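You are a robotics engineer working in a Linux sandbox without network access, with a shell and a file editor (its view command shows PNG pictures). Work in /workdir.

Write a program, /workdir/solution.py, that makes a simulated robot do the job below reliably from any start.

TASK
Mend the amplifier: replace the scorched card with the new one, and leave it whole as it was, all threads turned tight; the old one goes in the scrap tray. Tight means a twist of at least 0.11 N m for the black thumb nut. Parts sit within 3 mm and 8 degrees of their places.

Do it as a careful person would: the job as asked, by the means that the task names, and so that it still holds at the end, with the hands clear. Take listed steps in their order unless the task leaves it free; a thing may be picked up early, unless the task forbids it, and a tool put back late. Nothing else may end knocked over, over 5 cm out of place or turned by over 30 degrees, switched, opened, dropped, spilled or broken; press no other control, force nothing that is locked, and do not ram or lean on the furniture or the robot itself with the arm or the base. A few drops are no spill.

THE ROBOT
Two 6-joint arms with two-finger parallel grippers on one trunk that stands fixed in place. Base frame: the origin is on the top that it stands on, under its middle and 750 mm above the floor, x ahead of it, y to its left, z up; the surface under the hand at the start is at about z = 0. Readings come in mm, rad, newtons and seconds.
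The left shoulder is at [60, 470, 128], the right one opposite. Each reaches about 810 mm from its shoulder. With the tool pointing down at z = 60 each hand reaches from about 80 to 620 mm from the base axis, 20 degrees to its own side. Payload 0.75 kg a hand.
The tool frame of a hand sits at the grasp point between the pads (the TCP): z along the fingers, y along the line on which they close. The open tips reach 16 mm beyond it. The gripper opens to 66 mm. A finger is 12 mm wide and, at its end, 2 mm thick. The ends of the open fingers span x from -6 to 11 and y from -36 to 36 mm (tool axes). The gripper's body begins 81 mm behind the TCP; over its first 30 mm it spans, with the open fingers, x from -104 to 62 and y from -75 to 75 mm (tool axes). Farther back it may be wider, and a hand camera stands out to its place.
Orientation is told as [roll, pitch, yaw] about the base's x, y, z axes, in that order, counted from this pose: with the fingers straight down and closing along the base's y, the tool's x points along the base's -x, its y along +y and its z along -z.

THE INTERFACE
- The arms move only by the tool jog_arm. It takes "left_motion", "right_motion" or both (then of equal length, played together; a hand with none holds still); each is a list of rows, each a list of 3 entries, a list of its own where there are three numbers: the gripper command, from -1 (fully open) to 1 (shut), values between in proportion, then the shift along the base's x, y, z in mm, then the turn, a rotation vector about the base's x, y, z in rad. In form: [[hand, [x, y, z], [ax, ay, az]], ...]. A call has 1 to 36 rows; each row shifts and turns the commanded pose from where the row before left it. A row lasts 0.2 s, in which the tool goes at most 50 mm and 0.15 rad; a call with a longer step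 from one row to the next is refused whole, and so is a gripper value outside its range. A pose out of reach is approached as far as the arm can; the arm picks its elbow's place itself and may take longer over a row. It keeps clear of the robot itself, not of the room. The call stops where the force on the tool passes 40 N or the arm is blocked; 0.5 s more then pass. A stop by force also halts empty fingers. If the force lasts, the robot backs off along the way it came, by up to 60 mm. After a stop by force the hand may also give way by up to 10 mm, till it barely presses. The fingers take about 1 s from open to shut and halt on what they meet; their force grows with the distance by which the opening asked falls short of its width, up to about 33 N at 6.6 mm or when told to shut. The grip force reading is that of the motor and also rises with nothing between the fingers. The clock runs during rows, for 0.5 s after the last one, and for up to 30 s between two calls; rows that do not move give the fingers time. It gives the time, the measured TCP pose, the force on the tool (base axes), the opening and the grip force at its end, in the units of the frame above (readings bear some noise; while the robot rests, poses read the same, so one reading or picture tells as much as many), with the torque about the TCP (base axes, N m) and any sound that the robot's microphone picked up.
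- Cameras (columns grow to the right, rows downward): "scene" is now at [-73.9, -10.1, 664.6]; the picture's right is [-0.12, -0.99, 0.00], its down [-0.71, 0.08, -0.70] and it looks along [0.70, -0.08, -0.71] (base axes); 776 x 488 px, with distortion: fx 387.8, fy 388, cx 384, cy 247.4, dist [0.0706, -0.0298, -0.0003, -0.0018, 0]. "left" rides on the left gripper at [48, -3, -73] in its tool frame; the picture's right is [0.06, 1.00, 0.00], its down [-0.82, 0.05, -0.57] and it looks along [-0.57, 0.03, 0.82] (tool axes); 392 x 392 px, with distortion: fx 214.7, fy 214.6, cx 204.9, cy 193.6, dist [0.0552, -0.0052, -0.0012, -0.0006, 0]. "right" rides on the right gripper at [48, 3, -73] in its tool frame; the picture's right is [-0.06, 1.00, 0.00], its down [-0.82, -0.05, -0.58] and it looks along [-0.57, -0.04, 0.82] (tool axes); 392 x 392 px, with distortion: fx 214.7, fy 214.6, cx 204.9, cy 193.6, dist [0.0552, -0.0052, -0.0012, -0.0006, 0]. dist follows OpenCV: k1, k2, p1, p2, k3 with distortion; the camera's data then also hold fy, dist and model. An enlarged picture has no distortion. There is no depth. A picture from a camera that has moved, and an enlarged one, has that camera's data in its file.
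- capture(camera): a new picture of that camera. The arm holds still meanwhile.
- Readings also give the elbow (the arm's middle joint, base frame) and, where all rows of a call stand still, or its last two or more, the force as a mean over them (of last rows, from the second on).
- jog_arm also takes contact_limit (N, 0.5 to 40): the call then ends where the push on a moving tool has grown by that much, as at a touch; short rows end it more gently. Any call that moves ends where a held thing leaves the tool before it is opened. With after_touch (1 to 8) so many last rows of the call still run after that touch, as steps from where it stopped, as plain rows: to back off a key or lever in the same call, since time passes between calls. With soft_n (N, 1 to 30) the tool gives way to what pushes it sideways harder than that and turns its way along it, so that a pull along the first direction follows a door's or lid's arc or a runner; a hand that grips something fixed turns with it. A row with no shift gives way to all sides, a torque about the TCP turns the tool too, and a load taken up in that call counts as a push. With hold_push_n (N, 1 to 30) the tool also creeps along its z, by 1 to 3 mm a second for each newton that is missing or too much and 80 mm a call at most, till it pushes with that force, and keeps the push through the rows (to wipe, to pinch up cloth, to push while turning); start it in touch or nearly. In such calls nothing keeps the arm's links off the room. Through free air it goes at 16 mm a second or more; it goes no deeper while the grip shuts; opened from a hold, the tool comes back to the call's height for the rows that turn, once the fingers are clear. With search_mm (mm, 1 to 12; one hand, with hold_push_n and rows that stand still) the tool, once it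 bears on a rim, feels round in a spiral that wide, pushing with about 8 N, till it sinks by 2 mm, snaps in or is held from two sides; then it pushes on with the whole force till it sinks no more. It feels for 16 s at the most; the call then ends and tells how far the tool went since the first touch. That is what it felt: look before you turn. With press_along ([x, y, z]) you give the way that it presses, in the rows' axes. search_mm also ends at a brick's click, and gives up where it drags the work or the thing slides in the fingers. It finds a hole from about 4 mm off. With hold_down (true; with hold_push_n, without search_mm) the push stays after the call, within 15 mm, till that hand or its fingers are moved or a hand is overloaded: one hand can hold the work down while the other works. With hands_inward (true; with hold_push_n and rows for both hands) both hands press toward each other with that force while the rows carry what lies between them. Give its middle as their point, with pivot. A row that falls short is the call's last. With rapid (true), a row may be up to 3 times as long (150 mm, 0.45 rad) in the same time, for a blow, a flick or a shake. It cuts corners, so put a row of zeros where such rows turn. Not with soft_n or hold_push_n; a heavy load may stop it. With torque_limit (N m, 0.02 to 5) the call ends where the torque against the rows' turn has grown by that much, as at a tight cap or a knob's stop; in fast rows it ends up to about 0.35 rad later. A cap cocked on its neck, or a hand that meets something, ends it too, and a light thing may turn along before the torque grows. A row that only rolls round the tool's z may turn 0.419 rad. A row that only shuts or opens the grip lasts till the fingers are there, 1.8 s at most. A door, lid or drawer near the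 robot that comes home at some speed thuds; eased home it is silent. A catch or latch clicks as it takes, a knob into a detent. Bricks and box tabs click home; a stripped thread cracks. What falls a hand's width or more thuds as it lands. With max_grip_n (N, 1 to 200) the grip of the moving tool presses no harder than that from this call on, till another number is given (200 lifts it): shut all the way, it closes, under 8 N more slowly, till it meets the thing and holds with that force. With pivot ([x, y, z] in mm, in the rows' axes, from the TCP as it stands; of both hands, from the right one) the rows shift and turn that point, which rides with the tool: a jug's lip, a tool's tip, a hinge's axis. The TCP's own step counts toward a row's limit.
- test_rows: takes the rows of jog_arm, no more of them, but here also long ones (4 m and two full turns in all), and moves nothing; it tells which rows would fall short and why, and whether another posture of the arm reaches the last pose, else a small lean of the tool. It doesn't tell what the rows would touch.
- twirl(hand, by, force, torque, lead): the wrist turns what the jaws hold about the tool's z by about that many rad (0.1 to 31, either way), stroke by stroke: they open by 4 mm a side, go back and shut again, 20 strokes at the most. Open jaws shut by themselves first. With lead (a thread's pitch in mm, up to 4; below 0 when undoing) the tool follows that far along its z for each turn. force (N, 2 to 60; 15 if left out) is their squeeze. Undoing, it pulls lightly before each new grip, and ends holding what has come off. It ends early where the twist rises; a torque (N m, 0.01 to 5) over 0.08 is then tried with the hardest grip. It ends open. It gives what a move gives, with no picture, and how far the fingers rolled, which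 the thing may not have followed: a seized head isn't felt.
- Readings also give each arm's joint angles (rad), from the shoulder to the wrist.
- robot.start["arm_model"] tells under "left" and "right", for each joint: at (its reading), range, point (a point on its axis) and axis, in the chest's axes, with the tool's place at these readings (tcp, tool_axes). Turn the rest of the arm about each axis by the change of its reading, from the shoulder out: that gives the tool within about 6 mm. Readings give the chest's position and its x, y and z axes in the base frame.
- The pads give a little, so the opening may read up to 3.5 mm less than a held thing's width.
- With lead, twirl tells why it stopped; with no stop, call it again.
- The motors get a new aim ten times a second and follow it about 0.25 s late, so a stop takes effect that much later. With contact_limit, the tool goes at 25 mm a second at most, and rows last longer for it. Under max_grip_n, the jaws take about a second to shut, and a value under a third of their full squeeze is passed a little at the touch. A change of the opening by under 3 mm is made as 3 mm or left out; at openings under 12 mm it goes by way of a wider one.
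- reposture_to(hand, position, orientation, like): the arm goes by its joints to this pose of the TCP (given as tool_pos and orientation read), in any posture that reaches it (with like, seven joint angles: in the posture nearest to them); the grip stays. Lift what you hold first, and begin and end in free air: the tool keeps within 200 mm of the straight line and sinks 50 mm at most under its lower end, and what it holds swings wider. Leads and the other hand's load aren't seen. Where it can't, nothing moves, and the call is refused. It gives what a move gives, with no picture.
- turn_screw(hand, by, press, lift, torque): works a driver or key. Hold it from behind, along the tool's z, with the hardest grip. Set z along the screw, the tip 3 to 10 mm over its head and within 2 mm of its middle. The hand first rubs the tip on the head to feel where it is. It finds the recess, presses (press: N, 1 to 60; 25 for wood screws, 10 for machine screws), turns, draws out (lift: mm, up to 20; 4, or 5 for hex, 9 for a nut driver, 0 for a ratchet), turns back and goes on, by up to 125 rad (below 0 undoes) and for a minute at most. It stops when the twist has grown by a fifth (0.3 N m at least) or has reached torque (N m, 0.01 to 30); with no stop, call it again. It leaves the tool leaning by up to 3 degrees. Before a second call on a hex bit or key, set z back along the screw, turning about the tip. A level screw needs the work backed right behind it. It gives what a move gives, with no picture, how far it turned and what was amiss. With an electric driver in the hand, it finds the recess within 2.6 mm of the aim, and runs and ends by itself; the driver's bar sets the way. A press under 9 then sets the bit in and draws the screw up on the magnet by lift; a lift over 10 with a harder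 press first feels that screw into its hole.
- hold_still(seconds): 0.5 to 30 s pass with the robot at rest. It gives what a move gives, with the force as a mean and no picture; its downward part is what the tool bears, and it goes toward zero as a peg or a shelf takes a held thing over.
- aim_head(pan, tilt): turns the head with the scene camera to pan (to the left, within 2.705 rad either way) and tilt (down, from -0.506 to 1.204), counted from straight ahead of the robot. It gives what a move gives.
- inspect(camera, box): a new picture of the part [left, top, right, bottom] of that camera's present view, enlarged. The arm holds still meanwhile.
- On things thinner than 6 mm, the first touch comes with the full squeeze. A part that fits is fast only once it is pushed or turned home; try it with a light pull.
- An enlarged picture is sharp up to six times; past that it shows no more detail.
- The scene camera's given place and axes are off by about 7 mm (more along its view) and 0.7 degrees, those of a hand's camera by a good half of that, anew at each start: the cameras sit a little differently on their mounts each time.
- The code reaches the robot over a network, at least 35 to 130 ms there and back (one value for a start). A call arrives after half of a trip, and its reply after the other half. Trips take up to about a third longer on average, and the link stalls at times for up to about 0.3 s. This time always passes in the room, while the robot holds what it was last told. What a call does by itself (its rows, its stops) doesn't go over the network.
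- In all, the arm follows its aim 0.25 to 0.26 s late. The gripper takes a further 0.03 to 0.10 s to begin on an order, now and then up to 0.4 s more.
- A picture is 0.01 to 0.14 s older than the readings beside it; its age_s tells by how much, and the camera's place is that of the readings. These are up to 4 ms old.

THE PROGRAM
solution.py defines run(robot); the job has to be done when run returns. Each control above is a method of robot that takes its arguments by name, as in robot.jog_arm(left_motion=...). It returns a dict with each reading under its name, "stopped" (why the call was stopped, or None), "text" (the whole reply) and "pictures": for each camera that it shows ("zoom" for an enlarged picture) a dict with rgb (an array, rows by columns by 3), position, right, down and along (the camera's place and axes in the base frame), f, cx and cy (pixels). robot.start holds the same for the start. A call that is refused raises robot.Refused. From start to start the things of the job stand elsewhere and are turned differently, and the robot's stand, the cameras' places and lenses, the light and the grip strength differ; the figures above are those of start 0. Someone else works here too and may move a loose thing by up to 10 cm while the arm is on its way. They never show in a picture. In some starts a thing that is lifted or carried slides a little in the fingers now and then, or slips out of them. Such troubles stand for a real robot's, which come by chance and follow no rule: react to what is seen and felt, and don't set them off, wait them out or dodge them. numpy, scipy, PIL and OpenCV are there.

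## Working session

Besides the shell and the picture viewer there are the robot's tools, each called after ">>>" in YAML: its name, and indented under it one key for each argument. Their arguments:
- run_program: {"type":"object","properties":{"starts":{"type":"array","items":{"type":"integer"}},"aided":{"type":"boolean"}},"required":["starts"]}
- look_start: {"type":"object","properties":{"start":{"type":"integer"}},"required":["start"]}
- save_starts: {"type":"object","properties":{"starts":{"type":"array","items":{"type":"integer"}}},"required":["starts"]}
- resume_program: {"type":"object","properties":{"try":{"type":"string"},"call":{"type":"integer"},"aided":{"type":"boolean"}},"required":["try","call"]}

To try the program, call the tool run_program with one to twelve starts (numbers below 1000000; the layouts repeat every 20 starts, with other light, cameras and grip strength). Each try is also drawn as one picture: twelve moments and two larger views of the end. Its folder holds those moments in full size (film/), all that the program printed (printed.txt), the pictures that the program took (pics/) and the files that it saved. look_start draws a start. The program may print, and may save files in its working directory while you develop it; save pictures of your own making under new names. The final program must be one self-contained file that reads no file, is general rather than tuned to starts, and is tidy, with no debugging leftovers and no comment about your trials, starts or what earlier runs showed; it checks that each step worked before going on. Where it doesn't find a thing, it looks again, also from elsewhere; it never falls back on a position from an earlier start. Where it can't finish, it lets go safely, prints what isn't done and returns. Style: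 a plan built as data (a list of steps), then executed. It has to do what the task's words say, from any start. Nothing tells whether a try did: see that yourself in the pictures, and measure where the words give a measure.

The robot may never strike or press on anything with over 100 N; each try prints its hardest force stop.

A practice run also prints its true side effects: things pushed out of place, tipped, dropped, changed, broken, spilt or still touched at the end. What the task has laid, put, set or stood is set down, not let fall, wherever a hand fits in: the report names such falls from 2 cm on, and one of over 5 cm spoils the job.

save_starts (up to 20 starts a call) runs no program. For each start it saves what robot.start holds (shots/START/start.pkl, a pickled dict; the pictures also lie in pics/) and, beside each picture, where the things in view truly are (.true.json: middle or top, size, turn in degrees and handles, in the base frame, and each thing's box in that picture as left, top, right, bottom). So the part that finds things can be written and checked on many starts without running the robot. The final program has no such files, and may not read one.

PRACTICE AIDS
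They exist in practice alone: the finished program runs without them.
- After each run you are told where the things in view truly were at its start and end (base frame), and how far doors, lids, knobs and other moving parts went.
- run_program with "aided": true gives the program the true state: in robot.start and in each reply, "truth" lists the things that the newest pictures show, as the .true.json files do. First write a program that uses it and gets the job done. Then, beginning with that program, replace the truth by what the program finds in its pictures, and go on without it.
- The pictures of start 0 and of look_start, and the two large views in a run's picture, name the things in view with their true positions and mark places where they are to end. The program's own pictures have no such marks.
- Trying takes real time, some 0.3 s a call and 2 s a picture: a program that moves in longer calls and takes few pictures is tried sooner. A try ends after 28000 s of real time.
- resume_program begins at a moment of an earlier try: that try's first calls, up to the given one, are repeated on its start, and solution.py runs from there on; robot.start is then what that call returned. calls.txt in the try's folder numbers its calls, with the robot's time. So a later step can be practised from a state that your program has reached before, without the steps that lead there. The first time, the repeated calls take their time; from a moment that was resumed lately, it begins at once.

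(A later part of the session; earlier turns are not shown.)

```bash
cd /workdir && wc -l src/* && cat src/00_head* src/10_geometry* src/20_vision*
```

```text
   11 src/00_head.py
   83 src/10_geometry.py
  249 src/20_vision.py
  115 src/30_shapes.py
   65 src/35_finding.py
  317 src/40_arm.py
   56 src/50_parts.py
  451 src/60_job.py
   52 src/70_plan.py
 1399 total
"""Replaces the scorched card of the bench amplifier. Units are mm, rad, N and N m."""

import itertools
from dataclasses import dataclass
from functools import cached_property
from typing import NamedTuple

import cv2
import numpy as np
from scipy.spatial.transform import Rotation

# ------------------------------------------------------------------ geometry

inv = np.linalg.inv
X, Y, Z = np.eye(3)
FINGERS_DOWN = np.diag([-1.0, 1.0, -1.0])


def turn(vector):
    """Rotation matrix of a rotation vector."""
    return cv2.Rodrigues(np.asarray(vector, float))[0]


def turn_of(matrix):
    """Rotation vector of a rotation matrix or pose."""
    return Rotation.from_matrix(matrix[:3, :3]).as_rotvec()


def frame(position=(0, 0, 0), axes=None):
    pose = np.eye(4)
    pose[:3, 3] = position
    if axes is not None:
        pose[:3, :3] = axes
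    return pose


def flat(x, y, z, yaw=0.0):
    return frame((x, y, z), turn(Z * yaw))


def shifted(pose, shift):
    return frame(pose[:3, 3] + shift, pose[:3, :3])


def at_height(pose, z):
    return shifted(pose, Z * (z - pose[2, 3]))


def spin(vector):
    return frame(axes=turn(vector))


def carry(pose, points):
    return np.asarray(points, float) @ pose[:3, :3].T + pose[:3, 3]


def yaw_of(pose):
    return np.arctan2(pose[1, 0] - pose[0, 1], pose[0, 0] + pose[1, 1])


def lean_of(pose):
    return np.arccos(np.clip(pose[2, 2], -1, 1))


def wrap(angle, period=2 * np.pi):
    return (angle + period / 2) % period - period / 2


def norm(vector):
    return np.linalg.norm(vector, axis=-1)


def pointing_down(position, yaw=0.0, pitch=0.0):
    """Tool pose with the fingers down, turned by yaw and leant about their closing line."""
    return frame(position, turn(Z * yaw) @ turn(Y * pitch) @ FINGERS_DOWN)


def heading(tool):
    """The yaw of pointing_down() that is nearest to a tool pose."""
    return yaw_of(tool[:3, :3] @ FINGERS_DOWN)


def nudged(pose, twist, pivot=(0, 0, 0)):
    """The pose shifted and turned in its own axes, about a point of its own."""
    axes = turn(twist[3:])
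    return pose @ frame(twist[:3] + pivot - axes @ pivot, axes)


def difference(pose, other, pivot=(0, 0, 0)):
    """The twist by which nudged() makes the other pose of this one."""
    step = inv(pose) @ other
    return np.r_[carry(step, pivot) - pivot, turn_of(step)]


# -------------------------------------------------------------------- vision

TONES = {"light": (1 / 3, 1 / 3, 1 / 3), "dark": (-1 / 3, -1 / 3, -1 / 3), "blue": (-1, 0, 1),
         "yellow": (0.5, 0.5, -1), "green": (-1, 1.3, -0.6), "red": (1, -1.5, 0.5)}


def sample(image, pixels):
    pixels = pixels.astype(np.float32)
    return cv2.remap(image, pixels[..., 0], pixels[..., 1], cv2.INTER_LINEAR,
                     borderMode=cv2.BORDER_REPLICATE)


class View:
    """A picture with its lens, and the parts of it that the fingers hide."""

    def __init__(self, picture):
        self.rgb = picture["rgb"].astype(np.float32)
        self.focal = np.array([picture["f"], picture.get("fy", picture["f"])])
        self.centre = np.array([picture["cx"], picture["cy"]])
        self.dist = np.array(picture.get("dist", np.zeros(5)), float)
        axes = np.stack([picture["right"], picture["down"], picture["along"]], 1)
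        self.pose = frame(picture["position"], Rotation.from_matrix(axes).as_matrix())
        self.hidden = np.ones(self.rgb.shape[:2], np.float32)
        self.hidden[3:-3, 3:-3] = 0
        self.solids = []
        self.layers = {}

    def project(self, points):
        """Pixels of points that are given in the camera's frame."""
        depth = np.maximum(points[..., 2], 1.0)
        x, y = points[..., 0] / depth, points[..., 1] / depth
        k1, k2, p1, p2, k3 = self.dist
        r = np.minimum(x * x + y * y, 1.9)
        gain = 1 + r * (k1 + r * (k2 + r * k3))
        bent = np.stack([x * gain + 2 * p1 * x * y + p2 * (r + 2 * x * x),
                         y * gain + p1 * (r + 2 * y * y) + 2 * p2 * x * y], -1)
        return np.clip(bent * self.focal + self.centre, -9000, 9000)

    def box_around(self, point, radius):
        """The part of the picture that shows a ball, given in the camera's frame."""
        size = np.array(self.rgb.shape[1::-1])
        half = np.clip(radius * self.focal[0] / max(point[2], 1), 35, size.min() / 2)
        middle = np.clip(self.project(point), half, size - half)
        return [*(middle - half), *(middle + half)]

    def hide(self, outline, margin):
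        """Masks a polygon that is given in the camera's frame."""
        pixels = np.round(self.project(outline)).astype(np.int32)
        cv2.fillPoly(self.hidden, [pixels], 1)
        cv2.polylines(self.hidden, [pixels], True, 1, 2 * margin + 1)

    def tone(self, name, blur):
        if (name, blur) not in self.layers:
            mixed = self.rgb @ np.float32(TONES[name])
            self.layers[name, blur] = cv2.GaussianBlur(mixed, (0, 0), blur)
        return self.layers[name, blur]

    def slopes(self, name, blur):
        """Gradient of a tone, relative to the brightness around it."""
        if (name, blur, "slopes") not in self.layers:
            scale = (1 - self.hidden) * blur / 8 / (self.tone("light", 2 * blur) + 30)
            self.layers[name, blur, "slopes"] = np.dstack(
                [cv2.Sobel(self.tone(name, blur), cv2.CV_32F, *way) * scale
                 for way in ((1, 0), (0, 1))])
        return self.layers[name, blur, "slopes"]


class Shape:
    """The edges that a thing shows and the boxes with which it hides others."""

    def __init__(self):
        self.rows, self.boxes = [], []

    def line(self, a, b, side, tone, facing=(0, 0, 0), step=3.0, trim=0.8):
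        """An edge from a to b; the tone is stronger toward side; seen only from facing."""
        a, b = np.array(a, float), np.array(b, float)
        length = norm(b - a)
        count = max(1, round(length / step))
        for s in np.linspace(trim, length - trim, count) if count > 1 else [length / 2]:
            self.rows.append(([*(a + (b - a) * s / length), *((b - a) / length), *side, *facing],
                              tone))
        return self

    def outline(self, corners, top, tone, sign=1, bottom=None, **spacing):
        """A level anticlockwise polygon; with a bottom, the silhouette of that prism."""
        for a, b in zip(corners, np.roll(corners, -1, 0)):
            out = np.array([b[1] - a[1], a[0] - b[0], 0]) / norm(np.subtract(b, a))
            if bottom is None:
                self.line((*a, top), (*b, top), -sign * out, tone, Z, **spacing)
            else:
                self.line((*a, top), (*b, top), -sign * out, tone, -out, **spacing)
                self.line((*a, bottom), (*b, bottom), -sign * out, tone, out, **spacing)
        return self

    def solid(self, low, high):
        self.boxes.append((np.array(low, float), np.array(high, float)))
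        return self

    def plus(self, other, pose=np.eye(4)):
        """A new shape: this one and another at a pose that keeps the axes parallel."""
        both = Shape()
        both.rows = self.rows + [
            ([*carry(pose, row[:3]), *(np.reshape(row[3:], (3, 3)) @ pose[:3, :3].T).ravel()], tone)
            for row, tone in other.rows]
        ends = [carry(pose, box) for box in other.boxes]
        both.boxes = self.boxes + [(e.min(0), e.max(0)) for e in ends]
        return both

    @cached_property
    def arrays(self):
        table = np.array([row for row, _ in self.rows])
        return (*np.split(table, 4, 1), np.array([tone for _, tone in self.rows]))


def oblong(x, y, half_x, half_y):
    return [(x - half_x, y - half_y), (x + half_x, y - half_y),
            (x + half_x, y + half_y), (x - half_x, y + half_y)]


def circle(x, y, radius, count=24):
    angles = np.arange(count) * 2 * np.pi / count
    return np.c_[x + radius * np.cos(angles), y + radius * np.sin(angles)] * 1.0


def blocked(eye, points, boxes):
    """Which points a box hides from the eye."""
    ray = eye - points
    ray = np.where(abs(ray) < 1e-6, 1e-6, ray)
    hit = np.zeros(len(points), bool)
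    for low, high in boxes:
        a, b = (low - points) / ray, (high - points) / ray
        enter = np.maximum(np.minimum(a, b).max(1), 0)
        leave = np.minimum(np.maximum(a, b).min(1), 1)
        hit |= (leave - enter) * norm(ray) > 0.7
    return hit


def seen_edges(view, shape, pose):
    """Edge points that face the camera, with their tones, pixels and normals in the picture."""
    points, along, side, facing, tones = shape.arrays
    eye = inv(pose)[:3, 3]
    keep = (np.sum((eye - points) * facing, 1) >= 0) & (carry(pose, points)[:, 2] > 25)
    keep[keep] = ~blocked(eye, points[keep], shape.boxes)
    for place, boxes in view.solids:
        theirs = inv(place)
        keep[keep] = ~blocked(theirs[:3, 3], carry(theirs @ pose, points[keep]), boxes)
    points, along, side, tones = points[keep], along[keep], side[keep], tones[keep]
    pixels, ahead, beside = (view.project(carry(pose, points + 0.3 * d)) for d in (0, along, side))
    normals = (ahead - pixels)[:, ::-1] * [-1, 1]
    normals /= norm(normals)[:, None] + 1e-9
    normals *= np.sign(np.sum((beside - pixels) * normals, 1))[:, None]
    return points, tones, pixels, normals


def find_edges(view, shape, pose, reach):
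    """For each visible edge point, the best matching edge in the picture within reach."""
    points, tones, pixels, normals = seen_edges(view, shape, pose)
    if len(points):
        clear = sample(view.hidden, pixels[:, None])[:, 0] < 0.01
        points, tones, pixels, normals = points[clear], tones[clear], pixels[clear], normals[clear]
    if not len(points):
        return points, pixels, normals, np.zeros(0)
    steps = np.arange(-reach - 1, reach + 1.01, 0.5)
    probes = pixels[:, None] + steps[:, None] * normals[:, None]
    profile = np.zeros(probes.shape[:2])
    for tone in set(tones):
        profile[tones == tone] = sample(view.tone(tone, 0.8), probes[tones == tone])
    level = sample(view.tone("light", 3.0), pixels[:, None]) + 30
    rise = (profile[:, 4:] - profile[:, :-4]) / level * (sample(view.hidden, probes[:, 2:-2]) < 0.5)
    steps = steps[2:-2]
    peak = (rise[:, 1:-1] >= rise[:, :-2]) & (rise[:, 1:-1] >= rise[:, 2:])
    merit = np.sqrt(np.maximum(rise[:, 1:-1], 0)) * peak * np.exp(-(steps[1:-1] / reach) ** 2)
    at, row = merit.argmax(1) + 1, np.arange(len(points))
    a, b, c = rise[row, at - 1], rise[row, at], rise[row, at + 1]
    offset = steps[at] + 0.25 * np.clip((a - c) / np.minimum(a - 2 * b + c, -1e-6), -2, 2)
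    trust = np.clip((b - 0.03) / 0.06, 0, 1) * (merit.max(1) > 0)
    return points, pixels + offset[:, None] * normals, normals, trust


class Fit(NamedTuple):
    pose: np.ndarray      # of the shape, in the camera's frame
    matched: float        # edge points that lie on an edge of the picture
    share: float          # their share of the visible ones
    spread: np.ndarray    # standard deviations of the six freedoms


def refine(views, shape, start, expected, doubt, pivot, reaches=(6, 4, 3, 2.5)):
    """Robust least squares on the edges; doubt bounds the twist from the expected pose."""
    pose, stiffness = start, np.diag(1 / np.square(doubt))
    for reach in reaches:
        found = [(view, *find_edges(view, shape, pose, reach * np.sqrt(view.focal[0] / 215)))
                 for view in views]
        for _ in range(3):
            matrix, vector = stiffness.copy(), -stiffness @ difference(expected, pose, pivot)
            matched = visible = 0
            for view, points, targets, normals, trust in found:
                local = carry(pose, points)
                pixels = view.project(local)
                miss = np.sum((targets - pixels) * normals, 1)
                slope = np.stack([np.sum((view.project(local + 0.01 * axis) - pixels) * normals, 1)
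                                  for axis in pose[:3, :3].T], 1) * 100
                rows = np.c_[slope, np.cross(points - pivot, slope)]
                grain = np.sqrt(view.focal[0] / 215)
                weight = trust / (1 + (miss / (0.3 * reach * grain)) ** 2) ** 2
                matrix += rows.T @ (rows * weight[:, None]) / (0.7 * grain) ** 2
                vector += rows.T @ (weight * miss) / (0.7 * grain) ** 2
                matched, visible = matched + weight.sum(), visible + len(points)
            pose = nudged(pose, np.linalg.solve(matrix, vector), pivot)
    return Fit(pose, matched, matched / max(visible, 1), np.sqrt(np.diag(inv(matrix))))


def search(view, shape, expected, spans, pivot, count=4):
    """The few best poses on a grid of shifts and turns about z around the expected one."""
    pixel = norm(carry(expected, pivot)) / view.focal[0]
    blur = float(np.clip(np.round(max(spans[:2]) / pixel / 14), 1.5, 6))
    size = np.median(norm(shape.arrays[0][:, :2] - pivot[:2])) + 1
    step = 1.3 * blur * pixel
    xs, ys, zs, yaws = (np.linspace(-span, span, 2 * round(span / pitch) + 1) * (span >= pitch / 2)
                        for span, pitch in zip(spans, (step, step, 2.5 * step, step / size)))
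    shifts = np.stack(np.meshgrid(xs, ys, zs), -1).reshape(-1, 3)
    scores = np.zeros((len(yaws), len(shifts)))
    for score, yaw in zip(scores, yaws):
        pose = nudged(expected, np.array([0, 0, 0, 0, 0, yaw]), pivot)
        points, tones, pixels, normals = seen_edges(view, shape, pose)
        near = np.flatnonzero(norm(pixels - view.rgb.shape[1::-1] / np.float32(2))
                              < view.rgb.shape[1] * 0.75 + max(spans[:2]) / pixel)
        near = near[::len(near) // 250 + 1]
        for tone in set(tones[near]):
            k = near[tones[near] == tone]
            probes = view.project(carry(pose, points[k])[:, None] + shifts @ expected[:3, :3].T)
            rise = np.sum(sample(view.slopes(tone, blur), probes) * normals[k, None], -1)
            score += np.clip(rise, -0.03, 0.06).sum(0)
    best = []
    for _ in range(count):
        i, j = np.unravel_index(scores.argmax(), scores.shape)
        best.append(nudged(expected, np.r_[shifts[j], 0, 0, yaws[i]], pivot))
        scores[np.hypot(norm(shifts - shifts[j]), (yaws[:, None] - yaws[i]) * size) < 3 * step] = -99
    return best


def locate(views, shape, expected, doubt, pivot=(0, 0, 0), count=3):
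    """The pose of a shape in the camera's frame, sought within twice the doubt."""
    pivot, doubt = np.array(pivot, float), np.array(doubt, float)
    starts = search(views[0], shape, expected, 2 * doubt[[0, 1, 2, 5]], pivot, count)
    fits = [refine(views, shape, start, expected, doubt, pivot) for start in starts]
    return max(fits, key=lambda fit: fit.matched * fit.share
               - np.sum((difference(expected, fit.pose, pivot) / doubt) ** 2) / 2)
```

```bash
cd /workdir && cat src/30_shapes* src/35_finding* src/50_parts*
```

```text
# -------------------------------------------------------- what things look like

STUDS = np.array([(-51, 81), (51, 81), (-51, -81), (51, -81)], float)


def finger_corners(gap, side):
    """Corners of a finger's silhouette in the tool frame, from its inner root to its outer."""
    y = side * (gap / 2 + 0.3)
    low, high = np.array([-2.6, y, 16]), np.array([7.7, y, 16])
    back = high + [0, side * 1.2, 0]
    return low + [-15.5, side * 3.9, -70], low, high, back, back + [8.9, side * 15.6, -40]


def finger_shape(gap):
    shape = Shape()
    for side in (-1, 1):
        root, low, high, back, ridge = finger_corners(gap, side)
        shape.line(low, high, -side * Y, "light", step=0.8)
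        shape.line(back, back + 0.6 * (ridge - back), X, "light", step=1.2)
        shape.line(low, low + 0.35 * (root - low), -side * Y, "light", step=1.2)
    return shape


def nut_shape():
    """Origin in the middle of its foot."""
    shape = Shape().outline(circle(0, 0, 11, 36), 14, "light", -1, bottom=0)
    return shape.solid((-8, -8, 0), (8, 8, 14)).solid((-11, -4, 0), (11, 4, 14)) \
        .solid((-4, -11, 0), (4, 11, 14))


def lid_shape():
    """Origin in the middle of its underside."""
    shape = Shape().outline(oblong(0, 0, 65, 95), 3, "blue", bottom=0, trim=2)
    for x, y in itertools.product(range(-28, 29, 8), (-45, 45)):
        shape.outline(oblong(x, y, 1.5, 13), 3.1, "light", -1, step=7, trim=1.5)
    return shape.solid((-36, -8, 3), (36, 8, 26))


def case_shape():
    """The open amplifier. Origin on the table, under its middle."""
    shape = Shape().outline(oblong(0, 0, 65, 95), 63, "light", trim=3, step=4)
    shape.outline(oblong(0, 0, 62.1, 92.1), 63, "light", -1, trim=3, step=4)
    shape.outline(oblong(0, -28, 37.5, 50), 12.4, "green", trim=2)
    shape.outline(oblong(-11.95, -28, 2.75, 7.2), 12.4, "light", step=1.5)
    shape.outline(circle(0, 58, 18.25, 36), 43.7, "blue").solid((-16, 40, 5), (16, 76, 43))
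    for x, y in STUDS:
        out_x, out_y = np.sign(x), np.sign(y)
        shape.line((x - 10 * out_x, y - 8, 62.4), (x - 10 * out_x, y + 8, 62.4), out_x * X, "light")
        shape.line((x - 8, y - 10 * out_y, 62.4), (x + 8, y - 10 * out_y, 62.4), out_y * Y, "light")
        shape.solid((x - 9.5, y - 9.5, 5), (x + 9.5, y + 9.5, 62))
    for y in (-74, 18):
        shape.outline(circle(0, y, 5.65, 16), 51, "light").solid((-4, y - 4, 5), (4, y + 4, 50))
    return shape


def bar_shape():
    """Origin in the middle of its underside; it is long in y."""
    shape = Shape().solid((-6, -24, 0), (6, 24, 11.5)).solid((-6, -42, 0), (6, 42, 3.5))
    for side in (-1, 1):
        x, out = side * 6.4, side * X
        shape.line((x, -24, 11.2), (x, 24, 11.2), -out, "yellow", -out, 2)
        shape.line((x, -38, 0.5), (x, 38, 0.5), -out, "yellow", out, 2)
        shape.line((x, -39, 3.5), (x, -26, 3.5), -out, "yellow", -out, 2)
        shape.line((x, 26, 3.5), (x, 39, 3.5), -out, "yellow", -out, 2)
        shape.outline(circle(0, side * 46, 8), 4, "yellow", bottom=0)
        shape.outline(circle(0, side * 46, 3, 12), 4, "yellow", -1)
    return shape


def card_back_shape():
    """Origin under the middle of its plug; x points to its back, y along it, z up."""
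    shape = Shape().solid((2.5, -14, 13.3), (8.4, 14, 37.7))
    shape.line((2.5, -33, 11), (2.5, 33, 11), Z, "green", X, 2)
    shape.line((3, -28.5, 0), (3, 28.5, 0), -Z, "light", X + 0.7 * Z, 2)
    for side in (-1, 1):
        shape.line((2.5, side * 17, 38), (2.5, side * 33, 38), -Z, "green", X, 2)
        shape.line((2.5, side * 33, 11), (2.5, side * 33, 38), -side * Y, "green", X, 2)
        shape.line((3, side * 30.5, 1.5), (3, side * 30.5, 10), side * Y, "light", X, 2)
    for y in range(-15, 16, 5):
        for side, end in ((-1, 13), (1, 38)):
            shape.line((9, y + side, 13), (9, y + side, 38), -side * Y, "light", X, 4, 2)
            shape.line((9, y - 0.5, end), (9, y + 0.5, end), -side * Z, "light", X)
    return shape


def card_body():
    return Shape().solid((1, -33, 0), (3, 33, 37.7)).solid((-9, -16, 13), (9, 16, 37.7))


def card_top_shape():
    """The new card, upright and seen from above."""
    shape = card_body().outline(oblong(-7, 0, 2.1, 7.1), 38.3, "light", step=1.5)
    shape.line((0.95, -33, 38), (0.95, 33, 38), X, "green", Z, 2.5)
    shape.line((3, -33, 38), (3, 33, 38), -X, "green", Z, 2.5)
    for side in (-1, 1):
        shape.line((1.4, side * 33, 38), (2.6, side * 33, 38), -side * Y, "green", Z, 0.5, 0.2)
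        shape.line((-8.3, side * 21, 28.5), (-8.3, side * 29, 28.5), X, "blue", Z, 1.5)
        for y in (-25.1, 25.1):
            rim = y + side * 4.5
            shape.line((-7, rim, 27.5), (0, rim, 27.5), -side * Y, "blue", Z, 1.5)
        for y in range(-15, 16, 5):
            for x in (4, -8.5) if abs(y) >= 10 else (4,):
                shape.line((x, y + side, 38), (x + 4.5, y + side, 38), -side * Y, "light", Z, 1.5)
    for y in range(-15, 15, 5):
        shape.line((-3.1, y + 2, 38), (-3.1, y + 3, 38), X, "light", Z)
    return shape


LYING = frame((25.5, 0, 9), np.c_[Z, Y, -X])   # the card on its face, its heat sink over the origin
NUT, LID, CASE, BAR = nut_shape(), lid_shape(), case_shape(), bar_shape()
CARD_BODY, CARD_TOP = card_body(), card_top_shape()
LYING_CARD = Shape().plus(card_back_shape(), LYING)
SCRAP_TRAY = Shape().outline(oblong(0, 0, 50, 65), 22, "red", trim=8)


# ------------------------------------------------------------------- finding

class Look(NamedTuple):
    """How a thing that stands level is found: first as a blob, then by its edges."""
    shape: Shape
    tone: str             # of the blob, or "striped"
    blob: tuple           # its middle, in the shape's frame
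    size: float           # its radius
    play: float           # how far off that middle the blob may seem to be
    swing: float          # the turn either way that covers all the ways the thing can stand
    least: float          # edge points that have to match
    tilt: float = 0.03    # by how much a fit may tilt it


def grid(pose, half_x, half_y, cell):
    """Points that cover an oblong in the xy plane of a pose."""
    xs, ys = np.meshgrid(np.arange(-half_x, half_x, cell), np.arange(-half_y, half_y, cell))
    return carry(pose, np.dstack([xs, ys, 0 * xs]))


def blobs(view, look, centre, radius, count):
    """The few places within radius of a point, at its height, that are most like the blob."""
    cell = look.size / 10
    points = grid(frame(centre), radius + 3 * look.size, radius + 3 * look.size, cell)
    pixels = view.project(carry(inv(view.pose), points))
    shown = sample(view.hidden, pixels) < 0.5

    def smooth(image, sigma):
        return (cv2.GaussianBlur(image * shown, (0, 0), sigma)
                / (cv2.GaussianBlur(shown.astype(np.float32), (0, 0), sigma) + 1e-3))

    plan = sample(view.tone("light" if look.tone == "striped" else look.tone, 0.5), pixels)
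    if look.tone == "striped":
        plan = abs(smooth(plan, 0.6) - smooth(plan, 1.5))
    level = smooth(sample(view.tone("light", 0.5), pixels), 18) + 30
    merit = (smooth(plan, 6) - smooth(plan, 18)) / level
    peaks = (merit >= cv2.dilate(merit, np.ones((21, 21)))) & (merit > 0.004) & shown
    peaks &= norm(points - centre) < radius
    return points[peaks][np.argsort(-merit[peaks])[:count]]


def is_good(fit, look):
    return fit.share > 0.5 and fit.matched > look.least


def recognise(view, look, near, radius, count=3):
    """Poses of the thing within radius of a pose at which it might stand, the likeliest first."""
    blob, fits = np.array(look.blob, float), []
    for place in blobs(view, look, carry(near, blob), radius, count):
        expected = inv(view.pose) @ shifted(near, place - carry(near, blob))
        spans = (look.play, look.play, 0, look.swing)
        for start in search(view, look.shape, expected, spans, blob, 3):
            doubt = (5, 5, look.size / 10 + 1, look.tilt, look.tilt, 0.1)
            fits.append(refine([view], look.shape, start, start, doubt, blob))
    fits.sort(key=lambda fit: -fit.matched * fit.share)
    return [view.pose @ fit.pose for fit in fits if is_good(fit, look)]


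def is_plain(view, pose, half_x, half_y):
    """Whether nothing lies on an oblong patch of the table."""
    pixels = view.project(carry(inv(view.pose), grid(pose, half_x, half_y, 2)))
    slope = norm(sample(view.slopes("light", 1.2), pixels))
    return sample(view.hidden, pixels).max() < 0.5 and np.percentile(slope, 98) < 0.045


# --------------------------------------------------------------------- parts

@dataclass(eq=False)
class Part:
    """A thing of the job: how it is seen, held and seated, and where it is now."""
    name: str
    look: Look
    grips: list                   # tool poses in its own frame, the best first
    width: float = 0              # the fingers' gap on it
    opening: float = 0            # the gap with which they go round it
    turns: tuple = (0,)           # turns about its z that make no difference to it
    seat: np.ndarray = None       # its pose in the amplifier's frame
    lead: float = 0               # how far above its seat it first touches
    spots: tuple = ()             # places to put it aside at, from the amplifier, for a left hand
    room: tuple = ()              # half the size of the free patch that it needs there
    side: str = None              # the hand that deals with it
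    seated: bool = False
    place: np.ndarray = None      # where that hand last knew it to stand loose, as read
    held: np.ndarray = None       # its pose in the tool's frame


def pinch(height, yaw=0.0, pitch=0.0, depth=0.0):
    """A grip whose pads, at a depth beyond the TCP, have their middle over the origin."""
    return pointing_down((0, 0, height), yaw, pitch) @ frame((-2.5, 0, -depth))


def make_parts():
    socket, half_turn = frame((0, -28, 12)), (0, np.pi)
    upright = dict(grips=[pinch(40, -np.pi / 2, 0.3)], width=17, opening=44, seat=socket, lead=8,
                   side="right")
    parts = [
        Part(name, Look(NUT, "dark", (0, 0, 10), 11, 8, 0, 14, 0.004),
             [pointing_down((1, 0, 19))], 20.7, 36, (0, np.pi / 2, -np.pi / 2),
             frame((*stud, 66)), 8, [(-116, y, 5) for y in range(30, 400, 60)], (13, 24), seated=True)
        for name, stud in zip(NUTS, STUDS)]
    parts += [
        Part("lid", Look(LID, "blue", (0, 0, 3), 80, 50, np.pi / 2, 60), [pinch(25)], 13.5, 36,
             half_turn, frame((0, 0, 63)), 11,
             [(-240, 170, 0), (-240, 110, 0), (-70, 230, 5), (-70, 310, 5)], (70, 100), seated=True),
        Part("bar", Look(BAR, "yellow", (0, 0, 8), 14, 30, np.pi / 2, 40, 0.01),
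             [pinch(19, -np.pi / 2, 0.3)], 11.7, 36, half_turn, frame((0, -28, 51)), 9,
             [(x, y, 5) for y in (190, 310) for x in (-60, -110)], (22, 58), "right", True),
        Part("scorched card", Look(CARD_BODY, "dark", (0, 0, 20), 20, 20, np.pi, 40), **upright,
             seated=True),
        Part("new card", Look(CARD_TOP, "green", (0, 0, 38), 20, 10, np.pi, 40, 0.04), **upright),
        Part("lying card", Look(LYING_CARD, "striped", (0, 0, 17), 11, 10, np.pi, 50, 0.06),
             [pinch(16, yaw, pitch, 12) for pitch in (0, 0.3, -0.3) for yaw in half_turn], 30.7, 52,
             spots=[(x, y, 5) for y in (200, 290) for x in (-60, 0)], room=(45, 45), side="left"),
        Part("scrap tray", Look(SCRAP_TRAY, "red", (0, 0, 12), 50, 25, np.pi / 2, 30),
             upright["grips"], turns=half_turn, side="right")]
    return {part.name: part for part in parts}


NUTS = ("front left nut", "rear left nut", "front right nut", "rear right nut")
```

```bash
cd /workdir && cat src/40_arm*
```

```text
# ---------------------------------------------------------------------- arms

JOINTS = [0, 1, 3, 4, 5, 6]
DEAD_BAND = np.array([5, 11, 5.5, 3, 4, 5]) * 1e-3   # by which friction holds each joint back
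JITTER = np.array([1.3, 2, 2.2, 1.8, 2.2, 2]) * 1e-3  # by which a joint that moves lands off
STIFFNESS = np.array([350, 330, 350, 30, 30, 20]) * 1e3   # of each joint, in N mm a rad
WRIST_END = 2.925                                     # the last joint's reach either way
FINE = (0.5, 0.5, 0.8, 0.012, 0.012, 0.012)
FAIR = (0.9, 0.9, 1.1, 0.018, 0.018, 0.025)
ROUGH = (1.5, 1.5, 1.5, 0.025, 0.025, 0.025)


class Trouble(Exception):
    """A step has not worked as it should."""


class Link:
    """The robot, and its newest readings."""

    def __init__(self, robot):
        self.robot, self.readings = robot, robot.start

    def call(self, control, **arguments):
        reply = getattr(self.robot, control)(**arguments)
        if "time_s" in reply:
            self.readings = reply
        return reply

    def view(self, camera, box=None):
        if box is None:
            return View(self.call("capture", camera=camera)["pictures"][camera])
        box = [int(round(edge)) for edge in box]
        return View(self.call("inspect", camera=camera, box=box)["pictures"]["zoom"])


class Chain:
    """Kinematics of one arm. The last joint counts as a roll about the tool's z."""

    def __init__(self, model, chest):
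        axes = Rotation.from_matrix(np.array(model["tool_axes"]).T).as_matrix()
        self.tool = frame(np.array(model["tcp"]) + chest, axes)
        self.signs = np.r_[np.ones(5), np.sign(np.dot(model["axis"][6], axes[:, 2]))]
        self.zero = np.array(model["at"])[JOINTS] * self.signs
        self.points = np.array(model["point"])[JOINTS] + chest
        self.axes = np.array(model["axis"])[JOINTS] * self.signs[:, None]
        self.axes /= norm(self.axes)[:, None]
        self.limits = np.array(model["range"])[JOINTS]

    def forward(self, joints):
        """The tool's pose and its Jacobian."""
        pose, axes, points = np.eye(4), [], []
        for axis, point, angle in zip(self.axes, self.points, joints - self.zero):
            axes.append(pose[:3, :3] @ axis)
            points.append(carry(pose, point))
            step = turn(axis * angle)
            pose = pose @ frame(point - step @ point, step)
        pose = pose @ self.tool
        return pose, np.vstack([np.cross(axes, pose[:3, 3] - np.array(points)).T, np.array(axes).T])

    def inverse(self, goal, joints):
        """The joint angles, near the given ones, that bring the tool to the goal."""
        joints, lever = np.array(joints, float), np.array([1, 1, 1, 200, 200, 200])
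        for _ in range(40):
            pose, jacobian = self.forward(joints)
            miss = np.r_[goal[:3, 3] - pose[:3, 3], turn_of(goal @ inv(pose))] * lever
            if norm(miss) < 0.01:
                break
            jacobian = jacobian * lever[:, None]
            step = np.linalg.solve(jacobian.T @ jacobian + 20 * np.eye(6), jacobian.T @ miss)
            joints += step / max(1, abs(step).max() / 0.4)
        return joints

    def posture(self, goal):
        """The joint angles for a goal, with the elbow up and the wrist not flipped."""
        joints = self.zero.copy()
        for _ in range(2):
            joints[5] += yaw_of(inv(self.forward(joints)[0]) @ goal)
            joints = self.inverse(goal, joints)
        joints[5] = wrap(joints[5])
        return joints

    def slack(self, goal):
        """How far, in rad, the goal keeps the arm from stretched out and the wrist from its ends."""
        joints = self.posture(goal)
        if norm(self.forward(joints)[0][:3, 3] - goal[:3, 3]) > 0.5:
            return -1.0, -1.0
        return min(joints[2] - 0.55, 2.1 - joints[4]), WRIST_END - abs(joints[5])


class Arm:
    """One arm. Poses are true ones: the readings, corrected by what its camera has shown."""

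    def __init__(self, link, side):
        self.link, self.side, self.sign = link, side, 1 if side == "left" else -1
        start = link.robot.start
        self.chain = Chain(start["arm_model"][side], np.array(start["chest position"]))
        self.home = pointing_down((230, self.sign * 450, 190))
        self.lens = View(start["pictures"][side])
        self.mount = inv(self.reading) @ self.lens.pose
        self.twist, self.shift = np.eye(3), np.zeros(3)
        self.command, self.bias, self.grip = self.reading, np.zeros(6), -1.0

    def read(self, name):
        return np.array(self.link.readings[f"{self.side}_{name}"])

    @property
    def reading(self):
        axes = Rotation.from_euler("xyz", self.read("orientation")).as_matrix() @ FINGERS_DOWN
        return frame(self.read("tool_pos"), axes)

    @property
    def pose(self):
        return self.as_true(self.reading)

    @property
    def joints(self):
        return self.chain.inverse(self.reading, self.read("joint angles")[JOINTS] * self.chain.signs)

    @property
    def gap(self):
        return float(self.read("finger_gap"))

    def as_true(self, reading):
        return frame(reading[:3, 3] + self.shift, self.twist @ reading[:3, :3])

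    def as_read(self, pose):
        return frame(pose[:3, 3] - self.shift, self.twist.T @ pose[:3, :3])

    def correct(self, pose):
        """Takes note of where the tool truly is."""
        self.twist = pose[:3, :3] @ self.reading[:3, :3].T
        self.shift = pose[:3, 3] - self.reading[:3, 3]

    def sag(self, joints):
        """By how much the command must lead the joints to bear the arm's weight."""
        radius = norm(self.chain.forward(joints)[0][:2, 3] - self.chain.points[0, :2])
        return self.bias + np.array([0, -0.07 * (radius - 200), -9, 0, 0, 0]) * 1e-3

    def order(self, joints, way=0):
        """The command that holds the joints there, or brings them there moving that way."""
        return self.chain.forward(joints + self.sag(joints) + way * DEAD_BAND)[0]

    def strain(self):
        """How far each joint is from where its command would leave it."""
        joints = self.joints
        return self.chain.inverse(self.command, joints) - joints - self.sag(joints)

    def learn(self, before, way):
        """Adapts the sag to how the joints have followed a move through free air."""
        strain, moved = self.strain(), way * (self.joints - before) > 0.0015
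        self.bias += np.clip(np.where(moved, 0.6 * (strain - way * DEAD_BAND),
                                      0.7 * (strain - np.clip(strain, -DEAD_BAND, DEAD_BAND))),
                             -0.006, 0.006)

    def rows(self, *commands):
        """Rows that lead through the commands, none longer than a row may be."""
        rows = []
        for command in commands:
            shift, swing = command[:3, 3] - self.command[:3, 3], turn_of(command @ inv(self.command))
            parts = int(max(norm(shift) / 48, norm(swing) / 0.147)) + 1
            rows += [[self.grip, (shift / parts).tolist(), (swing / parts).tolist()]] * parts
            self.command = command
        return rows

    def gripping(self, gap):
        """The row that opens or shuts the fingers."""
        self.grip = float(np.clip(1 - gap / 33, -1, 1))
        return self.rows(self.command)

    def turning_wrist(self, angle):
        """The rows that bring the last joint to an angle, with the others at ease."""
        return self.easing() + self.rolling(angle - self.joints[5])

    def rolling(self, angle, rate=0.418):
        """The rows that turn the last joint alone."""
        count = int(abs(angle) / rate) + 1
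        self.command = self.command @ spin(Z * angle)
        return [[self.grip, [0, 0, 0], (self.command[:3, 2] * angle / count).tolist()]] * count

    def send(self, rows, **options):
        for first in range(0, len(rows), 36):
            reply = self.link.call("jog_arm", **{f"{self.side}_motion": rows[first:first + 36]},
                                   **options)
            if reply["stopped"]:
                self.command = self.order(self.joints)
                return reply["stopped"]
        return None

    def glide(self, rows):
        """Sends rows that nothing should stop."""
        stopped = self.send(rows)
        if stopped:
            raise Trouble(stopped)

    def reposture(self, pose):
        """Goes to a pose through free air, and so learns the command anew."""
        joints = self.chain.posture(self.as_read(pose))
        command = self.order(joints)
        angles = Rotation.from_matrix(command[:3, :3] @ FINGERS_DOWN).as_euler("xyz")
        self.link.call("reposture_to", hand=self.side, position=command[:3, 3].tolist(),
                       orientation=angles.tolist(),
                       like=np.insert(joints * self.chain.signs, 2, 0).tolist())
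        self.command = command

    def slack(self, goal):
        return self.chain.slack(self.as_read(goal))

    def reachable(self, goal):
        """The goal, leant toward the shoulder and drawn nearer to it as far as need be."""
        out = (goal[:3, 3] - self.chain.points[0]) * [1, 1, 0]
        out /= norm(out)
        for step in range(40):
            pose = frame(goal[:3, 3] - out * 10 * max(step - 8, 0),
                         turn(np.cross(out, Z) * 0.05 * min(step, 8)) @ goal[:3, :3])
            if self.slack(pose)[0] >= 0:
                return pose
        raise Trouble("a place is out of reach")

    def line(self, joints, goal, pace):
        """Rows for a straight line with each joint's friction allowed for, and how it ends."""
        start, end = self.chain.forward(joints)[0], self.as_read(goal)
        shift, swing = end[:3, 3] - start[:3, 3], turn_of(end @ inv(start))
        count = int(max(norm(shift) / pace, norm(swing) / 0.12)) + 1
        rows = []
        for part in np.arange(1, count + 1) / count:
            ahead = self.chain.inverse(frame(start[:3, 3] + shift * part,
                                             turn(swing * part) @ start[:3, :3]), joints)
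            way = np.sign(ahead - joints) * (abs(ahead - joints) * count > 0.003)
            rows += self.rows(self.order(ahead, way))
            joints = ahead
        return rows, joints, way

    def move(self, goal, pace=25.0, free=True):
        """A straight line at about pace mm a row."""
        before = self.joints
        rows, _, way = self.line(before, goal, pace)
        self.glide(rows + self.rows(self.command))
        if free:
            self.learn(before, way)

    def push(self, goal, force):
        """Strains the joints so that the tool, held up at the goal, pushes with a force."""
        joints = self.chain.inverse(self.as_read(goal), self.joints)
        jacobian, force = self.chain.forward(joints)[1], self.twist.T @ force
        way = np.linalg.solve(jacobian, np.r_[force / norm(force), 0, 0, 0])
        command = self.order(joints + jacobian[:3].T @ force / STIFFNESS,
                             np.sign(way) * (abs(way) > 3e-4))
        self.glide(self.rows(command, command))

    def travel(self, goal, height):
        """Up to a height, across with the wrist turned the way that is open, and down."""
        joints, rows = self.joints, []
        if self.pose[2, 3] < height - 3:
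            rows, joints, _ = self.line(joints, self.reachable(at_height(self.pose, height)), 30)
        above = self.reachable(at_height(goal, max(height, goal[2, 3])))
        angle = self.chain.posture(self.as_read(above))[5] - joints[5]
        if abs(angle) > 1.0:
            rows += self.rolling(angle)
            joints = joints + np.eye(6)[5] * angle
        across, joints, way = self.line(joints, above, 42)
        rows, before = rows + across, self.joints
        if goal[2, 3] < height - 3:
            rows += self.rows(self.command)
            before, (down, _, way) = joints, self.line(joints, goal, 22)
            rows += down
        self.glide(rows + self.rows(self.command))
        self.learn(before, way)

    def settle(self, goal, tolerance=FINE, tries=8):
        """Nudges as few joints as will do until the tool is within tolerance of the goal."""
        end, scale = self.as_read(goal), 1 / np.array(tolerance)
        for attempt in range(tries + 1):
            reading, joints = self.reading, self.joints
            miss = scale * np.r_[end[:3, 3] - reading[:3, 3], turn_of(end @ inv(reading))]
            if miss @ miss < 2 or attempt == tries:
                return miss @ miss
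            jacobian, choices = self.chain.forward(joints)[1] * scale[:, None], []
            for used in list(itertools.product((0, 1), repeat=6))[1:]:
                columns = jacobian * used
                step = np.linalg.lstsq(columns, miss, rcond=None)[0] * used
                choices.append((np.sum((miss - columns @ step) ** 2)
                                + np.sum((columns * JITTER) ** 2) / 2, step))
            step = min(choices, key=lambda choice: choice[0])[1]
            self.glide(self.rows(*[self.order(joints + step, np.sign(step))] * 2))
            self.learn(joints, np.sign(step))

    def easing(self):
        """The row that takes the strain off the joints."""
        return self.rows(self.order(self.joints))

    def jaws(self, gap):
        """Opens or shuts the fingers with the joints at ease."""
        self.send(self.easing() + self.gripping(gap))

    def view(self, point=None, radius=None):
        """A picture of the hand's camera, whole or round a point, with the fingers masked."""
        eye = self.pose @ self.mount
        box = None if point is None else self.lens.box_around(carry(inv(eye), point), radius)
        view = self.link.view(self.side, box)
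        view.pose = eye
        for side in (-1, 1):
            corners = finger_corners(self.gap, side)
            outline = [*corners, corners[-1] + side * 90 * Y, corners[0] + side * 90 * Y]
            view.hide(carry(inv(self.mount), outline), round(view.focal[0] / 90))
        return view

    def calibrate(self):
        """Finds the camera's place on the hand from where it sees the fingertips."""
        self.jaws(30)
        view = self.link.view(self.side, (130, 105, 280, 255))
        fit = locate([view], finger_shape(self.gap), inv(self.mount),
                     (4.5, 4.5, 4.5, 0.003, 0.003, 0.003), (0, 0, 10))
        if fit.share < 0.6:
            raise Trouble("the fingertips don't stand out in the picture")
        self.mount = inv(fit.pose)
```

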